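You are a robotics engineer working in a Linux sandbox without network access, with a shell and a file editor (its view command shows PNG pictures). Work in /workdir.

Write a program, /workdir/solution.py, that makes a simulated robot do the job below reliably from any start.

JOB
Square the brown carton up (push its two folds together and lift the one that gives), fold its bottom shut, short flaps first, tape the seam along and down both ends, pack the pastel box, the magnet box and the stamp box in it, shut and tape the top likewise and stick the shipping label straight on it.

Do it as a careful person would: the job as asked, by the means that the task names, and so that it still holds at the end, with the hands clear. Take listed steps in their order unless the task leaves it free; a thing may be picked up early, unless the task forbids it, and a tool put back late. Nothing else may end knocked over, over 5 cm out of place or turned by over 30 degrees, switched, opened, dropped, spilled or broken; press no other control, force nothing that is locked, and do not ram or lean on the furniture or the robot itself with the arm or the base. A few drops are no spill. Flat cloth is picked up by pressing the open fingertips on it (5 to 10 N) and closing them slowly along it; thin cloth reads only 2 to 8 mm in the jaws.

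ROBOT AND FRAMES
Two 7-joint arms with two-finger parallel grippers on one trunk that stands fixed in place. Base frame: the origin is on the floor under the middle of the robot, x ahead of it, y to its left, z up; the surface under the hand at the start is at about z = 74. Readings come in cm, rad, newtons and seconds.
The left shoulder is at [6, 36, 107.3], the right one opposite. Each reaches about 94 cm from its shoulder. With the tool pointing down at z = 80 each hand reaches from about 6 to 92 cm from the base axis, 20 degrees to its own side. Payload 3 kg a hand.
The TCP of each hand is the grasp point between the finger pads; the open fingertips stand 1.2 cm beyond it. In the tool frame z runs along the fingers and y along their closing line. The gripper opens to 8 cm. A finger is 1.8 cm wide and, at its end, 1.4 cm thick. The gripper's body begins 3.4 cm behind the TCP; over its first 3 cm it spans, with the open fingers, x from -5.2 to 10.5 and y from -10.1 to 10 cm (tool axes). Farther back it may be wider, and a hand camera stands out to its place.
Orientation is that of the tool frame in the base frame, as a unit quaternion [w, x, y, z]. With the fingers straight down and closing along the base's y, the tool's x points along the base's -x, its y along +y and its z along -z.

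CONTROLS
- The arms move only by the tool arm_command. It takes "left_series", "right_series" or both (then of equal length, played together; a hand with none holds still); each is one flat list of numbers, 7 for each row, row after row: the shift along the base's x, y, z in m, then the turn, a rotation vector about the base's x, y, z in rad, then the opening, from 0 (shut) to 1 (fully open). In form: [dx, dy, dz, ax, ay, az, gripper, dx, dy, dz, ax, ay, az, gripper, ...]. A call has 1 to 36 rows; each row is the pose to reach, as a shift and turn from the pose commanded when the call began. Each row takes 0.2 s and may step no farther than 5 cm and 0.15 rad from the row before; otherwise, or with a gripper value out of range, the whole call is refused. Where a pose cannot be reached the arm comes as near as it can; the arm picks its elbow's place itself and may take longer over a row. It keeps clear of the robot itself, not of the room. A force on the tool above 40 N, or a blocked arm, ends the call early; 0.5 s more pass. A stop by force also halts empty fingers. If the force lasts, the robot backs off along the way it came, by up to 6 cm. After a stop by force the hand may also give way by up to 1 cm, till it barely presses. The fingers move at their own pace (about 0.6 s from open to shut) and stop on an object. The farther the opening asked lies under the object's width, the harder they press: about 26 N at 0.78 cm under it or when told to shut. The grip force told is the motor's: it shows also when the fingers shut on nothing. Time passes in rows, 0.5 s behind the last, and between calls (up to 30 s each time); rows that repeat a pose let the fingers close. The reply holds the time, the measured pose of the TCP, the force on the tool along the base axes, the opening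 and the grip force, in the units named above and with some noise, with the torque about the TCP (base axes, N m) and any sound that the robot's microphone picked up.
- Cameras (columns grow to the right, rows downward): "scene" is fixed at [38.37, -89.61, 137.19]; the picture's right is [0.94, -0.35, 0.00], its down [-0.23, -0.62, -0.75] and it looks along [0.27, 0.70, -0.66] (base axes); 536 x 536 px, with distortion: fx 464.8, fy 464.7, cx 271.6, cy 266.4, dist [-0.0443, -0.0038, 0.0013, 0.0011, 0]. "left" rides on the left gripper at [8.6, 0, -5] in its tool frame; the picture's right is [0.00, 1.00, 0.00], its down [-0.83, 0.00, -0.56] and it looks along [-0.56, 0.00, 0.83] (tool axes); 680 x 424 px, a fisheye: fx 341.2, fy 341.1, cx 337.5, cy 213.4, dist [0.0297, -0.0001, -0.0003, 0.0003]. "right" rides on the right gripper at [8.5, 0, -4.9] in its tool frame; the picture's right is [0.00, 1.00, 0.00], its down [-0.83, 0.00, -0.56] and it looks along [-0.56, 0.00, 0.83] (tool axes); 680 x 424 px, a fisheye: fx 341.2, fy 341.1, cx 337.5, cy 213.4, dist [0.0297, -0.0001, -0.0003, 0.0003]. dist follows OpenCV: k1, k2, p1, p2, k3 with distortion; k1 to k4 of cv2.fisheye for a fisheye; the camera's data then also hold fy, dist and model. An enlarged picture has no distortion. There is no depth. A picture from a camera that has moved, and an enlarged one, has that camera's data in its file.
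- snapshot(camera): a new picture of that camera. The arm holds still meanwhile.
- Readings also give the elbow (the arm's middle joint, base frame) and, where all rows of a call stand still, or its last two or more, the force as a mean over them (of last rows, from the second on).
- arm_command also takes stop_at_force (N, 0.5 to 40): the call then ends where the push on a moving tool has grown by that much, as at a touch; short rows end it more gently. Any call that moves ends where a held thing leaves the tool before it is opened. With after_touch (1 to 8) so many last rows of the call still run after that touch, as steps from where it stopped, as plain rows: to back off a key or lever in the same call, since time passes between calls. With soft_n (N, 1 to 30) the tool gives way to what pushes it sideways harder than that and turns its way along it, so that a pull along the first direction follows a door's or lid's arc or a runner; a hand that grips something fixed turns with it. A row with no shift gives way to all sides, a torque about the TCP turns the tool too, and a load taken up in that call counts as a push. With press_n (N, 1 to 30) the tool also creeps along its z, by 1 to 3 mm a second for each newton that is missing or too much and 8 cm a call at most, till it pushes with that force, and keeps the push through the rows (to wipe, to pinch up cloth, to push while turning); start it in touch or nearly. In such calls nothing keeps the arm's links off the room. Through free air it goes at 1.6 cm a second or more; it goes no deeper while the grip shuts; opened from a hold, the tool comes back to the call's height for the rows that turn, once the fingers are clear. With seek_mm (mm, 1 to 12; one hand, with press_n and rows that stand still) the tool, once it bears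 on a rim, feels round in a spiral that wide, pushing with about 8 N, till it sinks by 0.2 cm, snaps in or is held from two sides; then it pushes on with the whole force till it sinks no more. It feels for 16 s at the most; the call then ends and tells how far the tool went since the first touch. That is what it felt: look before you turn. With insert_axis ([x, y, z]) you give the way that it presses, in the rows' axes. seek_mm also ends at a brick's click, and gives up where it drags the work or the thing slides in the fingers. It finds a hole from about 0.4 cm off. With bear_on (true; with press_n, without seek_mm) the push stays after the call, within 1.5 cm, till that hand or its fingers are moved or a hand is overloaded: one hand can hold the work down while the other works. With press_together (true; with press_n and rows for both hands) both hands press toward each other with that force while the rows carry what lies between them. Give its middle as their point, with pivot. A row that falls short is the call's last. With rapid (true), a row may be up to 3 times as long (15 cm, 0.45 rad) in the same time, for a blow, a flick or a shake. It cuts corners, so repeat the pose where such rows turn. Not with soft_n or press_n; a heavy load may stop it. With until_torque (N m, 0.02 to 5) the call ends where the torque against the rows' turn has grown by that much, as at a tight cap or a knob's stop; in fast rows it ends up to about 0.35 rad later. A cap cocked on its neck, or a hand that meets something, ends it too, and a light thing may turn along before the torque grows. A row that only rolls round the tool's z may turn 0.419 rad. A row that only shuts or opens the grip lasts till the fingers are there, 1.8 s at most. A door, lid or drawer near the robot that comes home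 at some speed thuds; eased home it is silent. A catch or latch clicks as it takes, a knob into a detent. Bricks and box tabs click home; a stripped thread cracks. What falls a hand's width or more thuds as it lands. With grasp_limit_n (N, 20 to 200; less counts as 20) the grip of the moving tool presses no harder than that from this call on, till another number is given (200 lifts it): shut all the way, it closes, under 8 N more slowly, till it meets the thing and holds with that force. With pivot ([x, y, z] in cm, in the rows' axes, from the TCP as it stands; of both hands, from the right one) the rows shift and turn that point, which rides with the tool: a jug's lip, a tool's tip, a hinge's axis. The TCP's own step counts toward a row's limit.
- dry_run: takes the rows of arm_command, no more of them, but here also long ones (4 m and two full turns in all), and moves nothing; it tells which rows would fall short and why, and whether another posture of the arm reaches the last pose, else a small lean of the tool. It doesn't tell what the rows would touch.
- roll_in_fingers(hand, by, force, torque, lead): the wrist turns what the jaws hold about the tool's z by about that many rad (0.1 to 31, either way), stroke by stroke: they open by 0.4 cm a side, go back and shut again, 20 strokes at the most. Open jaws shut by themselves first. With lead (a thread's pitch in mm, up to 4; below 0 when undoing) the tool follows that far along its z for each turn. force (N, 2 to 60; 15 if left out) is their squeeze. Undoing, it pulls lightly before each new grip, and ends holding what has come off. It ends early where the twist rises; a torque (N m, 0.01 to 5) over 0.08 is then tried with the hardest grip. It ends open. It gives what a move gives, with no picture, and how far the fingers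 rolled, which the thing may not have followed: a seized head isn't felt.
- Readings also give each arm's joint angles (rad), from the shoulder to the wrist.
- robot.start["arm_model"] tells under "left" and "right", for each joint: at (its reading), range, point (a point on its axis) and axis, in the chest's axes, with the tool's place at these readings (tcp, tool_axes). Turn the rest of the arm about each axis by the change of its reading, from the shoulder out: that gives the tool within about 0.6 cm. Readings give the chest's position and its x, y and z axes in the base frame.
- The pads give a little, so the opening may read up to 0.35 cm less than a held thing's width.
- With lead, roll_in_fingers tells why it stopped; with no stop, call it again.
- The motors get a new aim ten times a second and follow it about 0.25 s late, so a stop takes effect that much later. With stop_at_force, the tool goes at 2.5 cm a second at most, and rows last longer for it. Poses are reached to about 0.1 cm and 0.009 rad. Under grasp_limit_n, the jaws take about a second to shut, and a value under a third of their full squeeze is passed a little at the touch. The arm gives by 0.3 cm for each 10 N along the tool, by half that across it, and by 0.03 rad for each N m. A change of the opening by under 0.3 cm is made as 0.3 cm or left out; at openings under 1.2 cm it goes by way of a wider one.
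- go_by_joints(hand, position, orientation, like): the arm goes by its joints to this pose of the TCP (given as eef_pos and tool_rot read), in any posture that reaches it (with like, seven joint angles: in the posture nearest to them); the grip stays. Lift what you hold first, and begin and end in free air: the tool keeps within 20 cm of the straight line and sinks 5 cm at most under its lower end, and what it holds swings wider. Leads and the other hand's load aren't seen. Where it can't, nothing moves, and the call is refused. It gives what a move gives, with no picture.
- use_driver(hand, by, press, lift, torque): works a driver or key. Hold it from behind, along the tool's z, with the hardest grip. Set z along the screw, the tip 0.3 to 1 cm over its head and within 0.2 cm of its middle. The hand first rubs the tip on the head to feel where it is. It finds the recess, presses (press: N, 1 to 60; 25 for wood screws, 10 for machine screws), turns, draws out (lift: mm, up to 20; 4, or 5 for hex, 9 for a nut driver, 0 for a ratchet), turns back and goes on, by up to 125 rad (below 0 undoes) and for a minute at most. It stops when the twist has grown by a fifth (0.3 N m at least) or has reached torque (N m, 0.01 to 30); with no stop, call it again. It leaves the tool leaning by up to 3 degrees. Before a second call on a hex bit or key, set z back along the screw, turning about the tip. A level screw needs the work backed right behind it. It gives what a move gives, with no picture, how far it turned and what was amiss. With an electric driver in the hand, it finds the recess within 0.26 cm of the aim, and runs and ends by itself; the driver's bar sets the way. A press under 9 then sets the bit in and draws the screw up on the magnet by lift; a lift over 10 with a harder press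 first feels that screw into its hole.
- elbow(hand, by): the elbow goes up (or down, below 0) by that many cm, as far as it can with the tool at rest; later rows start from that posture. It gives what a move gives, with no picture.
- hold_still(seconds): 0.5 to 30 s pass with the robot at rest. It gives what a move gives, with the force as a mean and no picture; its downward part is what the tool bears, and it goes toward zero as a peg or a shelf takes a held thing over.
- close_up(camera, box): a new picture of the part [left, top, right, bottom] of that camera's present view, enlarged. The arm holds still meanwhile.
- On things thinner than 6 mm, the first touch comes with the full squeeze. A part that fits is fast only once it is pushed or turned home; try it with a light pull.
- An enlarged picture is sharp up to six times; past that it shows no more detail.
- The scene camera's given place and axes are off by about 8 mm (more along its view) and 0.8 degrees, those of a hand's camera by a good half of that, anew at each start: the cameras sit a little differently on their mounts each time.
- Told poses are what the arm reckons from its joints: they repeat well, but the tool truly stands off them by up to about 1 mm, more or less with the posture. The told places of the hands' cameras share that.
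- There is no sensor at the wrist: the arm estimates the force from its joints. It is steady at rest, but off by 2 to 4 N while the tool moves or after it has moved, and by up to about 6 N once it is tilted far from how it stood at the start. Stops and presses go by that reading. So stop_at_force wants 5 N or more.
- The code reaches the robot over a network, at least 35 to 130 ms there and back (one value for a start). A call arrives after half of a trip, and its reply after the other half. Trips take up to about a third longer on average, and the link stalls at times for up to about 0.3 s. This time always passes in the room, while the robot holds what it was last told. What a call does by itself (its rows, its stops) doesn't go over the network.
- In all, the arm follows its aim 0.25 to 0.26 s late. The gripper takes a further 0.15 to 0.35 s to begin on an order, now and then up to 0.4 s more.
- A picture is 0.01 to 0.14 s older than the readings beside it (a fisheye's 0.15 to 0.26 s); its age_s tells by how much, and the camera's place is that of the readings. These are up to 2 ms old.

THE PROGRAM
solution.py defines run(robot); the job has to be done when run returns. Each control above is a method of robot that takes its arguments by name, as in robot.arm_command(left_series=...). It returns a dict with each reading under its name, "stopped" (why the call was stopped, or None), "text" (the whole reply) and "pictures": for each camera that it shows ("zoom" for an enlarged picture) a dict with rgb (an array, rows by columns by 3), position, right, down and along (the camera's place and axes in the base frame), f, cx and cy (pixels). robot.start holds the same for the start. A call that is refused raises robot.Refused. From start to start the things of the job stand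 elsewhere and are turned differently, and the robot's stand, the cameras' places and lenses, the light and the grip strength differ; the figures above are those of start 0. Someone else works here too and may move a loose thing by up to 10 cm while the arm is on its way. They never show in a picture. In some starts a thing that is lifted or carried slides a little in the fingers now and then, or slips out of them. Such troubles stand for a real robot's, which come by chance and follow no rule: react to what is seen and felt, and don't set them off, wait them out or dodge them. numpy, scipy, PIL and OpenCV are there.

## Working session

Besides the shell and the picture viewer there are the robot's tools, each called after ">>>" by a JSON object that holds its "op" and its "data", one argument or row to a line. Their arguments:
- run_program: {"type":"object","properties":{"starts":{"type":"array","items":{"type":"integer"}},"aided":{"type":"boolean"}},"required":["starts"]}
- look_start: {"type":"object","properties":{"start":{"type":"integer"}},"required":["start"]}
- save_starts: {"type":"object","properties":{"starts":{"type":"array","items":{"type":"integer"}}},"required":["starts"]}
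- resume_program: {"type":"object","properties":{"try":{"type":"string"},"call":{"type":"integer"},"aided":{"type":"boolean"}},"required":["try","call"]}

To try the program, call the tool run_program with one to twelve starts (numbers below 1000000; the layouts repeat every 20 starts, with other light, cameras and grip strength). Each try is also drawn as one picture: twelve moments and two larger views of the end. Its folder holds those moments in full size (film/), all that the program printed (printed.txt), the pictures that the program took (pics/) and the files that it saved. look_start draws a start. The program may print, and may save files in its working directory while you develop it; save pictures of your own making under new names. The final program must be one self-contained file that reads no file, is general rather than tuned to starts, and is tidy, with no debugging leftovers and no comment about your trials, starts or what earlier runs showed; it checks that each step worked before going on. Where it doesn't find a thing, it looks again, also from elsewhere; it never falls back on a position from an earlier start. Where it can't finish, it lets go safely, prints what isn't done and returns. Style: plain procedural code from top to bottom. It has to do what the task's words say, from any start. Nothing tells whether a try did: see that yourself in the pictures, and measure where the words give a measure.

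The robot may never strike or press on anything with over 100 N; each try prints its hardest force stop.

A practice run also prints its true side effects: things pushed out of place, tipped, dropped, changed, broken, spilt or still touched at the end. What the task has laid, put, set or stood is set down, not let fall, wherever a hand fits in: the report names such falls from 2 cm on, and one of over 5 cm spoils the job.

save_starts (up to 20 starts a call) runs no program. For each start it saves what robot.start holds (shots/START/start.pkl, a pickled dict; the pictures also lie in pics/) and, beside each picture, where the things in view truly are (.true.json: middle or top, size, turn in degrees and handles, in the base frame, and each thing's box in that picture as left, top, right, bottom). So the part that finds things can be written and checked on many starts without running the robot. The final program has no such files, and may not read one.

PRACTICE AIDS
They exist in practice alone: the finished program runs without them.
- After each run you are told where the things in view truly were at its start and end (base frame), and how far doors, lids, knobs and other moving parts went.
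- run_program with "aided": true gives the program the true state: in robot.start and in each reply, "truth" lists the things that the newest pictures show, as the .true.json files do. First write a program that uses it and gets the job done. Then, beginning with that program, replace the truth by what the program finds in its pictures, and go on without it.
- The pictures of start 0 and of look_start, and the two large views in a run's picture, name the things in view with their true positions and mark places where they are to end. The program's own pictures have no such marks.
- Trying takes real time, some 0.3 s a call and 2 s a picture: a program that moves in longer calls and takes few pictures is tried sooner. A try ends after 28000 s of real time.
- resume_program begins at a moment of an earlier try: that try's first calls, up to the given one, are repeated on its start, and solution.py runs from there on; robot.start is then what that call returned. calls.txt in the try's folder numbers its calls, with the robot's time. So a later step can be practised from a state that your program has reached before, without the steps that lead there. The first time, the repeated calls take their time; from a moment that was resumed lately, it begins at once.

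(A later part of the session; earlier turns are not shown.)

```bash
cd /workdir; cat src/b_see.py
```

```text
# ---------------------------------------------------------------- cameras

BOX_FACES = np.array([[[s * (k == 0) + a * (k == 1) + b * (k == 2), s * (k == 1) + a * (k == 2) + b * (k == 0),
                        s * (k == 2) + a * (k == 0) + b * (k == 1)] for a, b in ((-1, -1), (1, -1), (1, 1), (-1, 1))]
                      for k in range(3) for s in (-1, 1)], float)


def block(low, high):
    """The six faces of a block between two corners."""
    low, high = V(*low), V(*high)
    return (low + high) / 2 + BOX_FACES * (high - low) / 2


def drum(x, y, radius, low, high):
    """The side and top faces of an upright cylinder."""
    a = np.arange(17) * 22.5
    rim = [np.column_stack([x + radius * cos(a), y + radius * sin(a), np.full(17, z)]) for z in (low, high)]
    i = np.arange(16)
    return np.vstack([np.stack([rim[0][i], rim[0][i + 1], rim[1][i + 1], rim[1][i]], 1),
                      rim[1][np.column_stack([i, i + 1, 14 - i, 15 - i])[:7]]])


def snap(hand):
    """A picture from a hand's camera, with the hand's pose at that moment."""
    wait(0.5)
    picture = dict(note(S['robot'].snapshot(camera=hand))['pictures'][hand])
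    picture.update(hand=hand, tool=ori(hand), tcp=pos(hand), opening=width(hand))
    return picture


def camera_of(picture, mount=None):
    """The camera's place and axes, corrected for how it truly sits on its mount."""
    mount = S['mount'][picture['hand']] if mount is None else mount
    axes = np.column_stack([picture['right'], picture['down'], picture['along']])
    return picture['position'] + picture['tool'] @ mount[:3], axes @ turn_by(np.radians(mount[3:]))


def project(picture, points, camera=None):
    eye, axes = camera or camera_of(picture)
    d = (points - eye) @ axes
    r = np.hypot(d[..., 0], d[..., 1]) + 1e-9
    t = np.minimum(np.arctan2(r, d[..., 2]), 1.6)
    k1, k2, k3, k4 = picture['dist']
    scale = t * (1 + t * t * (k1 + t * t * (k2 + t * t * (k3 + t * t * k4)))) / r
    return V(picture['cx'], picture['cy']) + V(picture['f'], picture['fy']) * d[..., :2] * scale[..., None]


def sample(picture, image, points):
    """The values of an image of the picture's size at a grid of points in the room."""
    uv = project(picture, points).astype(np.float32)
    return cv2.remap(image, uv[..., 0], uv[..., 1], cv2.INTER_LINEAR)


def silhouette(picture, faces, camera=None):
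    t = np.linspace(0, 1, 6, endpoint=False)[:, None]
    rings = faces[:, :, None] * (1 - t) + np.roll(faces, -1, 1)[:, :, None] * t
    mask = np.zeros(picture['rgb'].shape[:2], np.uint8)
    for ring in project(picture, rings.reshape(len(faces), -1, 3), camera):
        cv2.fillPoly(mask, [np.round(ring * 16).astype(np.int32)], 1, shift=4)
    return mask


def free_view(picture):
    """1 where the hand's own fingers and the lens's rim do not hide the room."""
    if 'free' not in picture:
        w = picture['opening'] / 2
        parts = [block((-1.3, s * (w - 0.3), -1.5), (1.3, s * (w + 2.0), 1.6)) for s in (1, -1)]
        parts += [block((-1.5, s * (w - 0.3), -3.8), (1.5, s * (w + 3.2), -1.0)) for s in (1, -1)]
        parts += [block((-2.3, -10.5, -4.4), (2.3, 10.5, -3.2))]
        hidden = silhouette(picture, to_base((picture['tcp'], picture['tool']), np.vstack(parts)))
        rows, cols = np.indices(hidden.shape)
        hidden[np.hypot(cols - picture['cx'], rows - picture['cy']) > 1.1 * picture['f']] = 1
        picture['free'] = (1 - hidden).astype(np.float32)
    return picture['free']


def colours(picture):
    """Log ratios red/green and green/blue without the camera's colour cast, and the green level."""
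    rgb = cv2.GaussianBlur(picture['rgb'].astype(np.float32), (0, 0), 0.9) + 4
    cast = S['cast'][picture['hand']].astype(np.float32)
    return np.log(rgb[..., 0] / rgb[..., 1]) - cast[0], np.log(rgb[..., 1] / rgb[..., 2]) - cast[1], rgb[..., 1]


def evidence(picture, kind):
    """For each pixel, from -1 to 1, how much it looks like a kind of surface."""
    rg, gb, level = colours(picture)
    brown = rg - 0.55 * gb

    def all_of(*tests):
        return np.clip(np.min(tests, 0), -1, 1)

    def any_of(*tests):
        return np.max(tests, 0)

    def wood():
        return all_of((-0.042 - brown) / 0.02, (gb - 0.25) / 0.08, (0.75 - gb) / 0.1, (rg + 0.05) / 0.04)

    def cardboard():
        return all_of((brown + 0.042) / 0.02, (gb - 0.2) / 0.08, (0.25 - brown) / 0.08)

    def tape():
        return all_of((gb - 0.65) / 0.15, (rg - 0.3) / 0.08, (0.8 - rg) / 0.1)

    def white(share):
        lit = np.percentile(level[::4, ::4], 80)
        return all_of((0.22 - np.abs(gb)) / 0.08, (0.2 - np.abs(rg)) / 0.08, (level / lit - share) / 0.1)

    kinds = {'wood': wood, 'tape': tape, 'cardboard': cardboard,
             'carton': lambda: any_of(cardboard(), tape()),
             'red': lambda: all_of((brown - 0.25) / 0.15, (rg - 0.35) / 0.1, (0.45 - np.abs(gb)) / 0.1),
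             'thing': lambda: -any_of(all_of((gb - 0.22) / 0.1, (0.8 - gb) / 0.12, (rg + 0.03) / 0.08), cardboard()),
             'card': lambda: white(0.62),
             'label': lambda: white(0.72),
             'dark': lambda: all_of((0.1 - gb) / 0.1, (0.1 - rg) / 0.1, (rg + 0.35) / 0.1, (125 - level) / 20),
             'teal': lambda: all_of((-0.25 - rg) / 0.12, (0.3 - np.abs(gb)) / 0.1),
             'yellow': lambda: all_of((-0.2 - brown) / 0.06, (gb - 0.54) / 0.1, (0.27 - np.abs(rg)) / 0.05),
             'purple': lambda: all_of((-0.15 - gb) / 0.12, (rg - 0.08) / 0.08)}
    return (kinds[kind]() * free_view(picture)).astype(np.float32)


def table_grid(step, z=TABLE):
    x, y = np.meshgrid(np.arange(15, 100, step), np.arange(-90, 45, step), indexing='ij')
    return np.stack([x, y, np.full_like(x, z)], -1)


def plan_map(pictures, kind, z, step=0.5):
    """How much of a kind of surface shows on a level plane, from 0 to 1, and that plane's grid."""
    grid = table_grid(step, z)
    seen = sum(sample(p, free_view(p), grid) for p in pictures)
    return sum(sample(p, np.maximum(evidence(p, kind), 0), grid) for p in pictures) / (seen + 0.5), grid


def learn_cast(pictures):
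    """Sets each camera's colour cast from the wood of the table."""
    grid = table_grid(1.0)[20:60, 20:100]
    for hand in HANDS:
        S['cast'][hand] = np.zeros(2)
        rg, gb, red, free = np.hstack([[sample(p, im, grid).ravel() for im in
                                        colours(p)[:2] + (p['rgb'][..., 0].astype(np.float32), free_view(p))]
                                       for p in pictures if p['hand'] == hand])
        warm = (free > 0.99) & (red < 250) & (gb > 0.2) & (gb < 0.7) & (rg > 0.05) & (rg < 0.35)
        need(warm.sum() > 200, 'the table is not in view')
        brown = rg - 0.55 * gb
        wood = warm & (brown < np.percentile(brown[warm], 15) + 0.035)
        S['cast'][hand] = V(np.median(rg[wood]) - 0.18, np.median(gb[wood]) - 0.45)


def grain_matches(pictures, step, reach):
    """Pairs of places at which two pictures show the same patch of the table's grain."""
    grid, half, maps = table_grid(step), int(2.2 / step), []
    for p in pictures:
        grey = np.log(sample(p, p['rgb'][..., 1:].astype(np.float32).mean(2), grid) + 10)
        near = np.linalg.norm(grid - p['position'], axis=-1) < 1.55 * (p['position'][2] - TABLE)
        wood = cv2.blur(sample(p, evidence(p, 'wood'), grid), (7, 7)) > 0.2
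        usable = cv2.erode((wood & near).astype(np.uint8), np.ones((2 * half + 9,) * 2, np.uint8))
        maps.append((cv2.GaussianBlur(grey, (0, 0), 0.9) - cv2.GaussianBlur(grey, (0, 0), 5), usable))
    far, pairs = half + int(reach / step), []
    for i, j in zip(*np.triu_indices(len(pictures), 1)):
        for r, c in np.argwhere((maps[i][1] & maps[j][1])[far:-far:half, far:-far:half]) * half + far:
            fit = cv2.matchTemplate(maps[j][0][r - far:r + far + 1, c - far:c + far + 1],
                                    maps[i][0][r - half:r + half + 1, c - half:c + half + 1], cv2.TM_CCOEFF_NORMED)
            a, b = np.unravel_index(np.argmax(fit), fit.shape)
            if fit[a, b] < 0.55 or not (0 < a < len(fit) - 1 and 0 < b < len(fit) - 1):
                continue
            n = fit[a - 1:a + 2, b - 1:b + 2].astype(float)
            mixed = (n[0, 0] + n[2, 2] - n[0, 2] - n[2, 0]) / 4
            bend = -np.array([[n[0, 1] + n[2, 1] - 2 * n[1, 1], mixed], [mixed, n[1, 0] + n[1, 2] - 2 * n[1, 1]]])
            if np.linalg.eigvalsh(bend)[0] > 0.008:
                peak = V(a, b) + np.linalg.solve(bend, V(n[2, 1] - n[0, 1], n[1, 2] - n[1, 0]) / 2) - (far - half)
                weight = np.linalg.cholesky(bend / (1.05 - n[1, 1])).T / step
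                pairs.append((i, j, grid[r, c], grid[r, c] + V(*peak, 0) * step, weight))
    return pairs


def calibrate(pictures):
    """Finds how both cameras sit on their mounts, so that all pictures agree on the table's grain."""
    for reach in (2.5, 0.7):
        pairs = grain_matches(pictures, 0.13, reach)
        need(len(pairs) > 40, 'too little of the table is in view to check the cameras')
        first, second, here, there, weight = (np.array(column) for column in zip(*pairs))
        eyes, axes = (np.array(column) for column in zip(*[camera_of(p) for p in pictures]))
        rays = [(k, np.einsum('ni,nij->nj', q - eyes[k], axes[k])) for k, q in ((first, here), (second, there))]

        def misfit(mounts):
            cameras = [camera_of(p, mounts.reshape(2, 6)[HANDS.index(p['hand'])]) for p in pictures]
            eye, ax = (np.array(column) for column in zip(*cameras))
            spots = []
            for k, ray in rays:
                d = np.einsum('nij,nj->ni', ax[k], ray)
                spots.append(eye[k, :2] + d[:, :2] * (TABLE - eye[k, 2:]) / d[:, 2:])
            return np.r_[np.einsum('nij,nj->ni', weight, spots[0] - spots[1]).ravel() * 3, mounts]

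        mounts = least_squares(misfit, np.r_[S['mount']['left'], S['mount']['right']], loss='soft_l1').x
        mounts = least_squares(misfit, mounts, loss='cauchy').x
        S['mount'] = dict(zip(HANDS, mounts.reshape(2, 6)))


def climb(score, start, steps, rounds):
    """Pattern search for the highest score, with steps that are halved from round to round."""
    best, top = V(*start), score(V(*start))
    for size in 0.5 ** np.arange(rounds):
        moves = [k * size * step for step in np.diag(steps) if step.any() for k in (1, -1)]
        for _ in range(12):
            before = top
            for step in moves:
                value = score(best + step)
                if value > top:
                    best, top = best + step, value
            if top == before:
                break
    return best, top


def fit_shape(views, shape, starts, steps, rounds=6):
    """Fits (x, y, yaw, further sizes) of a shape to views, which are (picture, evidence) pairs.

    Returns the fit and how well its silhouette is filled, from -1 to 1.
    """
    cameras = [camera_of(picture) for picture, _ in views]

    def masks(q):
        faces = to_base(site(*q[:3]), shape(*q[3:]))
        return [silhouette(picture, faces, camera) for (picture, _), camera in zip(views, cameras)]

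    def score(q):
        return sum(cv2.mean(seen, mask)[0] * cv2.countNonZero(mask) for (_, seen), mask in zip(views, masks(q)))

    starts = sorted(starts, key=lambda q: -score(V(*q)))[:3]
    best = max((climb(score, q, V(*steps), 2) for q in starts), key=lambda found: found[1])[0]
    best, top = climb(score, best, V(*steps) / 2, rounds - 1)
    area = sum(float((free_view(picture) * mask).sum()) for (picture, _), mask in zip(views, masks(best)))
    return best, top / max(area, 300.0)


def views_of(pictures, kind):
    return [(p, evidence(p, kind)) for p in pictures]


def strongest(seen, grid, blur):
    """Where a plan map is strongest after blurring over so many cells."""
    return grid.reshape(-1, 3)[np.argmax(cv2.GaussianBlur(seen, (0, 0), blur))]
```

```bash
cd /workdir; cat src/c_find.py
```

```text
# ---------------------------------------------------------------- finding things

BOXES = {'pastel box': ('teal', (11.0, 4.8, 2.6)), 'magnet box': ('yellow', (8.2, 5.0, 3.2)),
         'stamp box': ('purple', (6.6, 4.6, 3.6))}
FLAT = V(12.65, 18.55)      # half sizes of the flat carton: bottom to top flaps, fold to fold
HALF = V(11.36, 7.85)       # half sizes of the standing carton
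FLAP = 7.5
LABEL = V(5.7, 3.8)         # half sizes of the label
LABEL_HEIGHT = 7.5
CARD_LEAN = 31


def slab(half, low, high):
    return block((-half[0], -half[1], low), (half[0], half[1], high))


def find_table(pictures):
    """The table top's near, right and left edge."""
    seen, grid = plan_map(pictures, 'wood', TABLE)
    solid = cv2.morphologyEx((seen > 0.4).astype(np.uint8), cv2.MORPH_OPEN, np.ones((5, 5), np.uint8))
    _, parts, stats, _ = cv2.connectedComponentsWithStats(solid)
    top = grid[parts == 1 + np.argmax(stats[1:, cv2.CC_STAT_AREA])]
    near = np.percentile(top[:, 0], 1)
    return (near, *np.percentile(top[top[:, 0] < near + 25, 1], [0.3, 99.7]))


def on_table(pictures, kind, height):
    """The plan map of a kind of surface at a height over the table, without what lies beside the table."""
    seen, grid = plan_map(pictures, kind, TABLE + height)
    near, right, left = S['table']
    return seen * ((grid[..., 0] > near - 3) & (grid[..., 1] > right) & (grid[..., 1] < left)), grid


def find_card(pictures):
    """The middle of the instruction card's foot."""
    face = V((0, -21, 0), (0, 21, 0), (10 * sin(CARD_LEAN), 21, 10 * cos(CARD_LEAN)),
             (10 * sin(CARD_LEAN), -21, 10 * cos(CARD_LEAN)))
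    starts = [(x, y, 0) for x in np.arange(S['table'][0] + 30, 96, 4) for y in np.arange(-45, 0, 7)]
    views = [(p, np.minimum(evidence(p, 'thing') * 0.4 + np.maximum(evidence(p, 'card'), 0) * 0.6, 1)) for p in pictures]
    place, fill = fit_shape(views, lambda: face[None], starts, (3, 4, 4), 5)
    return place if fill > 0.3 else None


def lying_shape(angle):
    """The carton on one long wall, its walls opened to this angle."""
    rise = V(0, -15 * cos(angle), 15 * sin(angle) + 0.45)
    ring = V((0, -3.55, 0.15), (0, 18.55, 0.15))
    ring = np.vstack([ring, ring[::-1] + rise])
    after, end = np.roll(ring, -1, 0), X * FLAT[0]
    return np.stack([ring - end, ring + end, after + end, after - end], 1)


def find_flat(pictures):
    """The flat carton. Its x runs from the bottom to the top flaps; the slots lie toward its +y."""
    x, y, _ = strongest(*on_table(pictures, 'cardboard', 1), 14)
    starts = [(x, y, yaw) for yaw in range(-80, 100, 15)]
    place, fill = fit_shape(views_of(pictures, 'cardboard'), lambda: lying_shape(2), starts, (2, 2, 4))
    if fill < 0.6:
        return None
    along, across = np.meshgrid(np.r_[-11:-6:0.5, 6:11:0.5], np.arange(2.3, 4.7, 0.1))
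    depth = []
    for s in (1, -1):
        points = to_base(site(*place), np.stack([along, s * across, np.full_like(along, 1.2)], -1))
        lines = [np.log(sample(p, p['rgb'][..., 1].astype(np.float32), points) + 5).mean(1) for p in pictures
                 if sample(p, free_view(p), points).min() > 0.9]
        depth.append(np.mean([np.median(line) - line.min() for line in lines] or [0]))
    return V(*place[:2], wrap(place[2] + 180 * np.argmax(depth)))


def find_lying(pictures, near):
    """The lying carton near a place: (x, y, yaw, angle of its walls) and how well it fits."""
    starts = [(*near[:3], angle) for angle in (2, 30, 62)]
    return fit_shape(views_of(pictures, 'cardboard'), lying_shape, starts, (2, 2, 4, 8), 7)


def standing_shape(top, angle, *flaps):
    """The standing carton; the flaps are the long ones at +y and -y and the short ones at +x and -x."""
    wall, end = V(cos(angle), sin(angle), 0) * HALF[1], X * HALF[0]
    sides = ((wall, end, Y, top - 0.2), (-wall, end, -Y, top - 0.2),
             (end, wall, V(sin(angle), -cos(angle), 0), top - 0.6), (-end, wall, V(-sin(angle), cos(angle), 0), top - 0.6))
    faces = [V(wall + end, wall - end, -wall - end, end - wall) + Z * (top - 0.6)]
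    for (middle, half, outward, height), flap in zip(sides, flaps):
        hinge, short = middle + Z * height, half - unit(half) * 0.45
        edge = hinge + FLAP * (Z * cos(flap) - outward * sin(flap))
        faces += [V(middle - half, middle + half, hinge + half, hinge - half), V(hinge - short, hinge + short, edge + short, edge - short)]
    return V(*faces)


def find_standing(pictures, near, top, flaps, angle=None):
    """The standing carton near a place: (x, y, yaw, angle of its walls, four flaps) and how well it fits."""
    steps = (1.5, 1.5, 4, 6 * (angle is not None), 10, 10, 10, 10)
    return fit_shape(views_of(pictures, 'carton'), lambda *q: standing_shape(top, *q), [(*near[:3], angle or 90, *flaps)], steps)


def gun_shape():
    return np.vstack([block((-15.1, -2.8, 1.7), (-2.4, -0.8, 4.4)), drum(3.65, 0.85, 3.6, 5.35, 5.45)])


def find_gun(pictures):
    x, y, _ = strongest(*on_table(pictures, 'red', 5.5), 4)
    starts = [(*(V(x, y, 0) - rot(Z, yaw) @ V(3.7, 0.85, 0))[:2], yaw) for yaw in range(-180, 180, 10)]
    place, fill = fit_shape(views_of(pictures, 'red'), gun_shape, starts, (1, 1, 4))
    return place if fill > 0.5 else None


def find_box(pictures, name, near=None, floor=0.0):
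    """A box's (x, y, yaw), its length, width and height as it lies, and how well it fits."""
    colour, (length, breadth, height) = BOXES[name]
    x, y = strongest(*on_table(pictures, colour, 2.5), 5)[:2] if near is None else near[:2]
    views = []
    for p in pictures:
        others = np.max([evidence(p, c) for c in ('teal', 'yellow', 'purple', 'red', 'dark') if c != colour], 0)
        views.append((p, np.maximum(evidence(p, 'thing') - np.maximum(others, 0), evidence(p, colour))))
    starts = [(x + dx, y + dy, yaw) for yaw in range(0, 180, 20) for dx, dy in ((0, 0), (2, 0), (-2, 0), (0, 2), (0, -2))]
    size = V(length, breadth, height)
    place, fill = fit_shape(views, lambda: slab(size / 2, floor, floor + size[2]), starts, (1, 1, 8))
    faces = to_base(site(*place), slab(size / 2, floor, floor + size[2]))
    masks = [silhouette(p, faces) * free_view(p) for p in pictures]
    coloured = sum((mask * (evidence(p, colour) > 0)).sum() for p, mask in zip(pictures, masks)) / (np.sum(masks) + 1)
    return (place, size) if fill > 0.5 and coloured > 0.04 else None


def find_label(pictures):
    """The label on its feeder; its x points from the end that stands out into the feeder."""
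    dark, grid = on_table(pictures, 'dark', 6)
    x, y, _ = strongest(cv2.GaussianBlur(dark, (0, 0), 8) * on_table(pictures, 'label', LABEL_HEIGHT)[0], grid, 6)
    starts = [(x, y, yaw) for yaw in range(-180, 180, 15)]
    sheet = slab(LABEL, LABEL_HEIGHT, LABEL_HEIGHT)[4:5]
    views = [(p, cv2.morphologyEx(evidence(p, 'label'), cv2.MORPH_CLOSE, np.ones((5, 5), np.uint8))) for p in pictures]
    place, fill = fit_shape(views, lambda: sheet, starts, (1.5, 1.5, 6))
    body = block((-3.3, -6, 0), (8.5, 6, LABEL_HEIGHT))
    views = views_of(pictures, 'dark')
    dark = [sum((e * silhouette(p, to_base(site(*place[:2], place[2] + k), body))).sum() for p, e in views) for k in (0, 180)]
    return V(*place[:2], wrap(place[2] + 180 * np.argmax(dark))) if fill > 0.6 else None
```

```bash
cd /workdir; cat src/d_clear.py src/e_ways.py
```

```text
# ---------------------------------------------------------------- keeping clear

BODY_BALLS = V(*[(0, y, z, 2.2) for y in np.linspace(-8.2, 8.2, 7) for z in (-5.6, -8.6)], (-3.4, 0, -6.6, 2.2),
               (5.5, 0, -7.5, 1.6), (9.8, 0, -7.1, 2.1), (0, 0, -14, 4.8), (0, 0, -20, 5.4))


def hand_balls(p, R, opening):
    """A hand as balls (x, y, z, radius); the first four are its fingers."""
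    fingers = [(0, s * (opening / 2 + out), z, r) for s in (1, -1) for out, z, r in ((0.7, 0.3, 1.0), (1.3, -2, 1.6))]
    balls = np.vstack([fingers, BODY_BALLS])
    return np.column_stack([to_base((p, R), balls[:, :3]), balls[:, 3]])


def arm_balls(elbow, wrist):
    return V(*[(*(wrist + (elbow - wrist) * t), 6.0) for t in (0, 0.2, 0.4, 0.6, 0.8, 1)])


def obstacles(*leave_out):
    """What stands about, as blocks (frame, low corner, high corner)."""
    card, gun, label = (site(*S[name]) for name in ('card', 'gun', 'label'))
    things = {'card': [((card[0], card[1] @ rot(Y, CARD_LEAN)), (0, -21, 0), (8, 21, 31))],
              'trunk': [(site(0, 0, 0), (-8, -25, 26), (8, 25, 45)), (site(0, 0, 0), (-3, -3, -70), (3, 3, 26))],
              'gun': [(gun, (-15.4, -2.9, 0), (-2, -0.7, 4.5)), (gun, (-3.5, -4.6, 0), (9.2, 6.3, 5.8)),
                      (gun, (9, -6.3, 0), (15.4, 0, 5.8))],
              'label': [(label, (-3.4, -6, 0), (8.6, 6, LABEL_HEIGHT)), (label, (-5.7, -3.8, 7), (0, 3.8, LABEL_HEIGHT))]}
    for name, (place, size) in S['boxes'].items():
        things[name] = [(site(*place), (-size[0] / 2, -size[1] / 2, 0), (size[0] / 2, size[1] / 2, size[2]))]
    return [part for name, parts in things.items() if name not in leave_out for part in parts]


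def crowding(balls, blocks, margin):
    """Grows as balls come nearer to blocks than the margin."""
    total = 0.0
    for B, low, high in blocks:
        local = to_frame(B, balls[:, :3])
        out = np.maximum(V(*low) - local, local - V(*high))
        gap = (np.linalg.norm(np.maximum(out, 0), axis=1) + np.minimum(out.max(1), 0) - balls[:, 3]).min()
        total += max(0.0, margin - gap) ** 2
    return total


def burden(ways, blocks, margin=2.0):
    """How awkward way points are: strain of the arms, and nearness to the table, to blocks and to each other."""
    total = 0.0
    for points in zip(*ways.values()):
        arms = []
        for hand, (p, R, opening) in zip(ways, points):
            strain, _, elbow, wrist = posture(hand, p, R)
            balls = hand_balls(p, R, opening)
            if elbow is not None:
                balls = np.vstack([balls, arm_balls(elbow, wrist)])
            low = (balls[4:, 2] - balls[4:, 3] - TABLE)[balls[4:, 0] + balls[4:, 3] > S['table'][0]].min(initial=9)
            total += max(0.0, strain - 0.7) + crowding(balls, blocks, margin) + max(0.0, 1.5 - low) ** 2
            arms.append(balls[-8:])
        if len(arms) == 2:
            gap = np.linalg.norm(arms[0][:, None, :3] - arms[1][:, :3], axis=2) - arms[0][:, 3:] - arms[1][:, 3]
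            total += max(0.0, 4 - gap.min()) ** 2
    return total


def outline_balls(B, half, heights):
    """The upright sides of a block on the table, as small balls."""
    t = np.linspace(-1, 1, 15)[:, None]
    ring = np.vstack([k * V(*a) + t * V(*b) for a, b in (((1, 0), (0, 1)), ((0, 1), (1, 0))) for k in (1, -1)]) * half
    points = np.vstack([np.column_stack([ring, np.full(len(ring), z)]) for z in heights])
    return np.column_stack([to_base(B, points), np.zeros(len(points))])


# ---------------------------------------------------------------- the hands' ways about the carton
# A standing carton's frame has x along its long walls. The left hand works on its +y side (s = 1)
# or at its +x end, the right hand (s = -1) opposite. top is the height of the carton once the flaps
# that are uppermost are shut; a flap's angle is 0 upright and 90 shut.

BOTTOM_UP, TOP_UP = 17.88, 10.5
BOTTOM_WALLS, OPEN_WALLS, TOP_WALLS = (15, 30), (14, 45), (8.5, 28)     # height and lean of sliding hands
FINGER = 0.92               # half a finger's width


def pair(ways_of):
    return {hand: ways_of(s) for hand, s in SIDES}


def sideways(s, lean):
    """Fingers down, their narrow side toward the carton's middle and leaning so much toward it."""
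    return rot(X, -s * lean) @ down(-s * 90)


def fold_ways(F, angle=2):
    """Squeezes the flat carton's folds, lifts one, opens the carton past square and lays it back."""
    def way(s, lift_a, lift_c, lean_a, lean_c, squeeze, up):
        lift_c = max(lift_c, angle - 4)
        a = V(0, 22 * cos(lift_a) - 3.5, 22 * sin(lift_a) + 0.35 + up)
        c = V(0, -15 * cos(lift_c) - 3.5, 15 * sin(lift_c) + 0.35 + up)
        skew = (lift_a - lift_c) / 2
        out = V(0, cos(skew), sin(skew)) * 0.35 * sin((lift_a + lift_c) / 2) - unit(a - c) * squeeze
        R = sideways(s, lean_a if s > 0 else lean_c)
        p = a + out - R @ V(-FINGER, 0, 0.9) if s > 0 else c - out - R @ V(-FINGER, 0, 0.55)
        return to_base(F, np.maximum(p, (-99, -99, TIP + 0.17))), F[1] @ R, 5

    stages = ((0, 0, 0, 0, -1.1, 0), (0, 0, 0, 0, 0.4, 0), (3, 0, 0, 0, 0.6, 0.1), (6, 0, 0, 0, 0.6, 0.15),
              (13, 0, 0, 0, 0.6, 0.15), (18, 6, 0, 0, 0.3, 0.1), (24, 16, 0, 0, 0.2, 0.2), (32, 28, 0, 5, 0.2, 0.2),
              (45, 45, 5, 12, 0.15, 0.2), (54, 54, 9, 16, 0.15, 0.2), (62.5, 62.5, 14, 20, 0.15, 0.2),
              (50, 58, 11, 16, 0.15, 0), (36, 54, 11, 12, 0.15, 0), (22, 54, 13, 10, 0.15, 0),
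              (10, 56, 15, 8, 0.15, 0), (2, 58, 15, 8, 0.15, 0.1), (2, 54, 15, 8, -1.5, 0.3))
    return pair(lambda s: [way(s, *stage) for stage in stages])


def pinch_way(B, s, wall, angle, back=0.0, lift=0.0, opening=0):
    """Pinches a long flap of the standing carton, the left hand the one at y = wall; the walls meet at this angle."""
    R = rot(Z, -90) @ sideways(s, 28)
    p = V(s * (7.5 + wall * 7.5 * cos(angle)), s * wall * (7.5 * sin(angle) + 0.18), 24.1 + lift)
    return to_base(B, p - R[:, 2] * back), B[1] @ R, opening


def stand_up_ways(F, angle, B):
    """Takes the lying carton by its upper bottom flap and stands it on its top flaps."""
    height = 15 * sin(angle) + 0.62
    start = to_base(F, V(-11.45, 15.5 - 15 * cos(angle), height))
    end = to_base(B, V(8 - 7.5 * cos(angle + 4), -7.5 * sin(angle + 4) - 0.18, 24.15))
    R = F[1] @ frame(V(cos(30), -sin(30), 0), Y)
    swing = wrap(plan_of(B)[2] - 90 - plan_of(F)[2])
    ways = [(start - R[:, 2] * 7, R, 5), (start, R, 5), (start, R, 0)]
    for t in np.linspace(1 / 6, 1, 6):
        p = start + (end - start) * t
        p[2] = TABLE + 24.1 * sin(90 * t) + height * cos(90 * t) + 2
        ways.append((p, rot(Z, swing * t) @ rot(F[1][:, 1], 90 * t) @ R, 0))
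    return {'left': ways + [(end, ways[-1][1], 0)]}


def short_flap_ways(B, top, splay):
    """One finger of each hand folds a short flap in and on past level, so that it stays down."""
    def ways(s):
        R = rot(Y, s * 10) @ down(-90)
        outside = -2.2 - FLAP * sin(splay)
        path = ((outside, 5.5, 5.4), (-0.2, 5.5, 5.4), (1.7, 5.2, 5.4), (3.4, 4.2, 5.4), (4.3, 2.4, 5.4), (3.0, 0.2, 4),
                (2.7, -1.6, 4), (2.0, -2.8, 4), (1.0, -3.3, 4), (2.6, -2.2, 4), (3.0, 3, 4), (1, 10, 4))
        aside = 2.0 if top == BOTTOM_UP else 0.0
        return [tips_at(B, V(s * (11.15 - inward), aside, top - 0.6 + up) + s * R[:, 1] * reach, R, 8)
                for inward, up, reach in path]
    return pair(ways)


def flap_way(B, s, hinge, angle, out, lean=30, side=1, gap=0.0):
    """Fingertips against a flap, so far out from its hinge (y, z), from outside (side 1) or inside (-1)."""
    R = sideways(s, lean)
    normal = side * V(0, s * cos(angle), sin(angle))
    point = V(0, s * hinge[0], hinge[1]) + out * V(0, -s * sin(angle), cos(angle))
    return tips_at(B, point + normal * (0.18 + gap + FINGER * abs(R[:, 0] @ normal)), R, 8)


def splay_ways(B, hinge, deepest, lean):
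    """Bends two opposite flaps outward."""
    def ways(s):
        def tip(angle, out, tilt, gap):
            return flap_way(B, s, hinge, -angle, out, tilt, -1, gap)
        bend = [tip(a, 5.7, lean * max(0, 1 - a / 90), max(0, lean - a) * 0.03) for a in np.linspace(0, deepest, 9)]
        return [tip(0, 5.9, lean, 2)] + bend + [tip(deepest / 2, 6, 5, 3), tip(0, 13, lean, 0)]
    return pair(ways)


def splay_long_ways(B):
    return splay_ways(B, (7.67, TOP_UP - 0.1), 128, 25)


def splay_short_ways(B):
    return splay_ways((B[0], rot(Z, -90) @ B[1]), (11.17, TOP_UP - 0.6), 38, 8)


def raise_long_ways(B, splays):
    """Takes the splayed long flaps by their edges and folds them in."""
    def ways(s):
        def edge(angle, gap):
            R = sideways(s, np.interp(angle, (-70, -10), (0, 30)))
            point = V(0, s * (7.67 - FLAP * sin(angle)), TOP_UP - 0.2 + FLAP * cos(angle))
            return to_base(B, point + R[:, 0] * (1.1 + gap) + R[:, 2] * 0.6), B[1] @ R, 8
        start, hinge = -splays[s < 0], (7.67, TOP_UP - 0.2)
        return ([edge(start, 1.8)] + [edge(a, 0) for a in np.linspace(start, -15, 5)]
                + [flap_way(B, s, hinge, a, 5.7 - a / 100) for a in range(0, 91, 15)]
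                + [flap_way(B, s, hinge, 45, 5, gap=3), flap_way(B, s, hinge, 0, 13, gap=4)])
    return pair(ways)


def shut_long_ways(B, top, angle):
    """Presses both long flaps shut, beyond the carton's middle."""
    ahead, hinge = (to_base(B, X * 4.5), B[1]), (7.67, top - 0.2)
    return pair(lambda s: [flap_way(ahead, s, hinge, angle - 10, 11, gap=3), flap_way(ahead, s, hinge, angle - 10, 5.5, gap=1)]
                + [flap_way(ahead, s, hinge, a, 5.7 - a / 100) for a in np.linspace(angle, 90, 7)])


def hold_way(B, top, x, y, up, yaw=45, lean=30):
    """The left hand's fingertips on or over the shut flaps."""
    return tips_at(B, V(x, y, top + up + FINGER * sin(lean)), rot(Z, yaw) @ sideways(1, lean), 8)


def wall_way(B, s, height, lean, gap):
    """The fingers' narrow sides against a long wall."""
    R = sideways(s, lean)
    return tips_at(B, V(0, s * (HALF[1] + gap + FINGER * cos(lean)), height), R, 8)


def tumble_way(B, s, spot, turned, gap, lift=0.0, slant=13):
    """The fingers' ends against a long wall, at a spot (x, z) of the carton that is being turned over."""
    T, slant = rot(Y, turned), slant * cos(turned)
    middle = HALF[0] * abs(sin(turned)) + 8.94 * abs(cos(turned)) + lift
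    point = T @ V(spot[0], s * (HALF[1] + gap + 0.75 * abs(sin(slant))), spot[1] - 8.94) + Z * middle
    return tips_at(B, point, T @ sideways(s, 90 - slant), 8)


def tumble_ways(B, turned):
    """A quarter turn end over end."""
    spot = (-4, 15.9 if turned == 0 else 8.9)
    stages = ([(turned, 2.0), (turned, -0.6)] + [(turned + a, -0.6, 1.5) for a in range(0, 91, 10)]
              + [(turned + 90, -0.6, 0.1), (turned + 90, 2.0)])
    return pair(lambda s: [tumble_way(B, s, spot, *stage) for stage in stages])


def box_grip(along, lean=15):
    """Fingers down across a box, leaning along it so that the camera is raised."""
    return frame(along * sin(lean) - Z * cos(lean), along)


def packing_way(B, height):
    return to_base(B, V(0, -0.3, height)), box_grip(-B[1][:, 1]), 6


GUN_GRIP = V(-4.6, -1.75, 2.9), rot(Y, -16) @ down(0)       # the tool's pose in the gun's frame
ROLLER = V(14.1, -5.0, 2.9)
TAPE_ON = ((16, 8, 5), (14.5, -5, 5), (11.6, -5, 5), (11.6, -0.9, 5), (11.5, 0.6, 5), (10.8, 1, 5), (9, 1, 10), (4, 1, 15))
TAPE_OFF = ((-4, 1, 20), (-10.5, 1, 30), (-11.3, 1.1, 45), (-12, 0.8, 58), (-12.4, 0.8, 62), (-12.9, -0.1, 62),
            (-12.5, -1.5, 58), (-12.5, -4.5, 58))
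TAPE_CUT = ((-13.3, -4.5, 58), (-13.8, -4.5, 22), (-18, -3.9, 22), (-18, 12, 22))


def gun_frame(B, top, x, up, swing):
    """The gun with its roller over the seam, pointing down but for a swing toward +x."""
    R = rot(Y, -swing) @ np.column_stack([-Z, X, -Y])
    return to_base(B, V(x, 0, top + up) - R @ ROLLER), B[1] @ R


def gun_way(G, hold=GUN_GRIP):
    return to_base(G, hold[0]), G[1] @ hold[1], 0


def label_grip(dip):
    """The fingers close upright on a level sheet that lies toward +x."""
    return frame(V(cos(dip), 0, -sin(dip)), Y)


def label_way(B, x, up, dip, opening=0):
    return tips_at(B, V(x, 3.3, TOP_UP + up), label_grip(dip), opening)


def home_ways(x, y):
    """Both hands high beside a place, their cameras toward it."""
    return pair(lambda s: [(V(x - 3, y + s * 21, TABLE + 35), sideways(s, 8), 8)])


# ---------------------------------------------------------------- choosing where to work
# Each *_burden tells how awkward a step would be with the carton at a place.

def every(ways, picks):
    return {hand: [points[i] for i in picks] for hand, points in ways.items()}


def room_burden(B, half=HALF, heights=(2,), overhang=0.0):
    """For the carton itself: near other things, or over the table's edge."""
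    balls = outline_balls(B, half, heights)
    return 3 * crowding(balls, obstacles(), 2.5) + 3 * max(0.0, S['table'][0] - overhang - balls[:, 0].min()) ** 2


def walls_burden(B, height, lean):
    return burden(pair(lambda s: [wall_way(B, s, height, lean, 1.5)]), obstacles()) + room_burden(B)


def opening_burden(F):
    return (burden(every(fold_ways(F), (0, 10)), obstacles(), 1.5) + room_burden(F, FLAT, (1,), 4) / 2
            + burden(every(stand_up_ways(F, 62, site(*plan_of(F)[:2], 90)), (0, 2)), obstacles()))


def standing_burden(F, B):
    return (burden(every(stand_up_ways(F, 62, B), (5, -1)), obstacles()) + room_burden(B, V(14, 7.5))
            + burden(pair(lambda s: [pinch_way(B, s, -1, angle) for angle in (64, 138)]), obstacles()))


def folding_burden(B):
    return (burden(pair(lambda s: [pinch_way(B, s, 1, 90)]), obstacles()) + walls_burden(B, *BOTTOM_WALLS)
            + burden(every(short_flap_ways(B, BOTTOM_UP, 0), (0, 8)), obstacles()))


def taping_burden(B, top):
    guns = [gun_frame(B, top, *stage) for stage in (TAPE_ON[1], TAPE_OFF[3], TAPE_OFF[-1], TAPE_CUT[2])]
    roll = V(*[(*to_base(G, V(3.7, 0.85, 2.9)), 5.8) for G in guns])
    return (burden({'right': [gun_way(G) for G in guns]}, obstacles('gun')) + crowding(roll, obstacles('gun'), 3)
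            + burden({'left': [hold_way(B, top, -5, 0, 0), hold_way(B, top, 2, 6, 0, 0, 45)]}, obstacles())
            + walls_burden(B, top - 2.5, 30))


def tumbling_burden(B):
    return (sum(burden(every(tumble_ways(B, turned), (0, 7, 13)), obstacles()) for turned in (0, 90))
            + walls_burden(B, *OPEN_WALLS) + room_burden(B, V(14.5, 7.85), (4,), 3))


def packing_burden(B):
    ways = (every(splay_long_ways(B), (0, 9)), every(splay_short_ways(B), (0, 9)), {'left': [packing_way(B, 3)]},
            every(short_flap_ways(B, TOP_UP, 15), (0, 8)), every(raise_long_ways(B, (72, 72)), (0, 6)))
    return (sum(burden(w, obstacles()) for w in ways) + walls_burden(B, *OPEN_WALLS) + walls_burden(B, *TOP_WALLS)
            + room_burden(B, V(11, 14.5), (7, 12), 9))


def labelling_burden(B):
    return burden({'left': [label_way(B, -1, 12, 37), label_way(B, -7, 2, 47)]}, obstacles()) + walls_burden(B, *TOP_WALLS)


def straying(q, start, yaw):
    """A mild wish to stay near the start, near the usual yaw and where both arms reach well."""
    return (0.006 * np.hypot(*(q - start)[:2]) ** 2 + 0.004 * (q[2] - yaw) ** 2
            + 0.012 * np.hypot(q[0] - 57, q[1] + 23) ** 2)


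def best_place(burden_at, start, yaw):
    """The (x, y, yaw) near a start, and near the given yaw, where a step is least awkward."""
    return climb(lambda q: -burden_at(site(*q)) - straying(q, start, yaw), V(*start[:2], yaw), V(4, 4, 8), 3)[0]


def slide_path(start, first, second, yaw):
    """Between two flat hands the carton can only be shifted across and turned: shift, turn, shift."""
    middle = to_base(site(*start), Y * first)[:2]
    path = [V(*start), *(V(*middle, a) for a in np.linspace(start[2], yaw, 7))]
    return path + [V(*to_base(site(*path[-1]), Y * second)[:2], yaw)]


def best_slide(burden_at, start, yaw, walls):
    def ease(q):
        path = [site(*p) for p in slide_path(start, *q)]
        return -(burden_at(path[-1]) + sum(walls_burden(B, *walls) for B in path[1::3]) / 2
                 + 0.004 * (q[0] ** 2 + q[1] ** 2) + straying(plan_of(path[-1]), start, yaw))
    return slide_path(start, *climb(ease, (0, 0, yaw), V(4, 4, 8), 3)[0])
```

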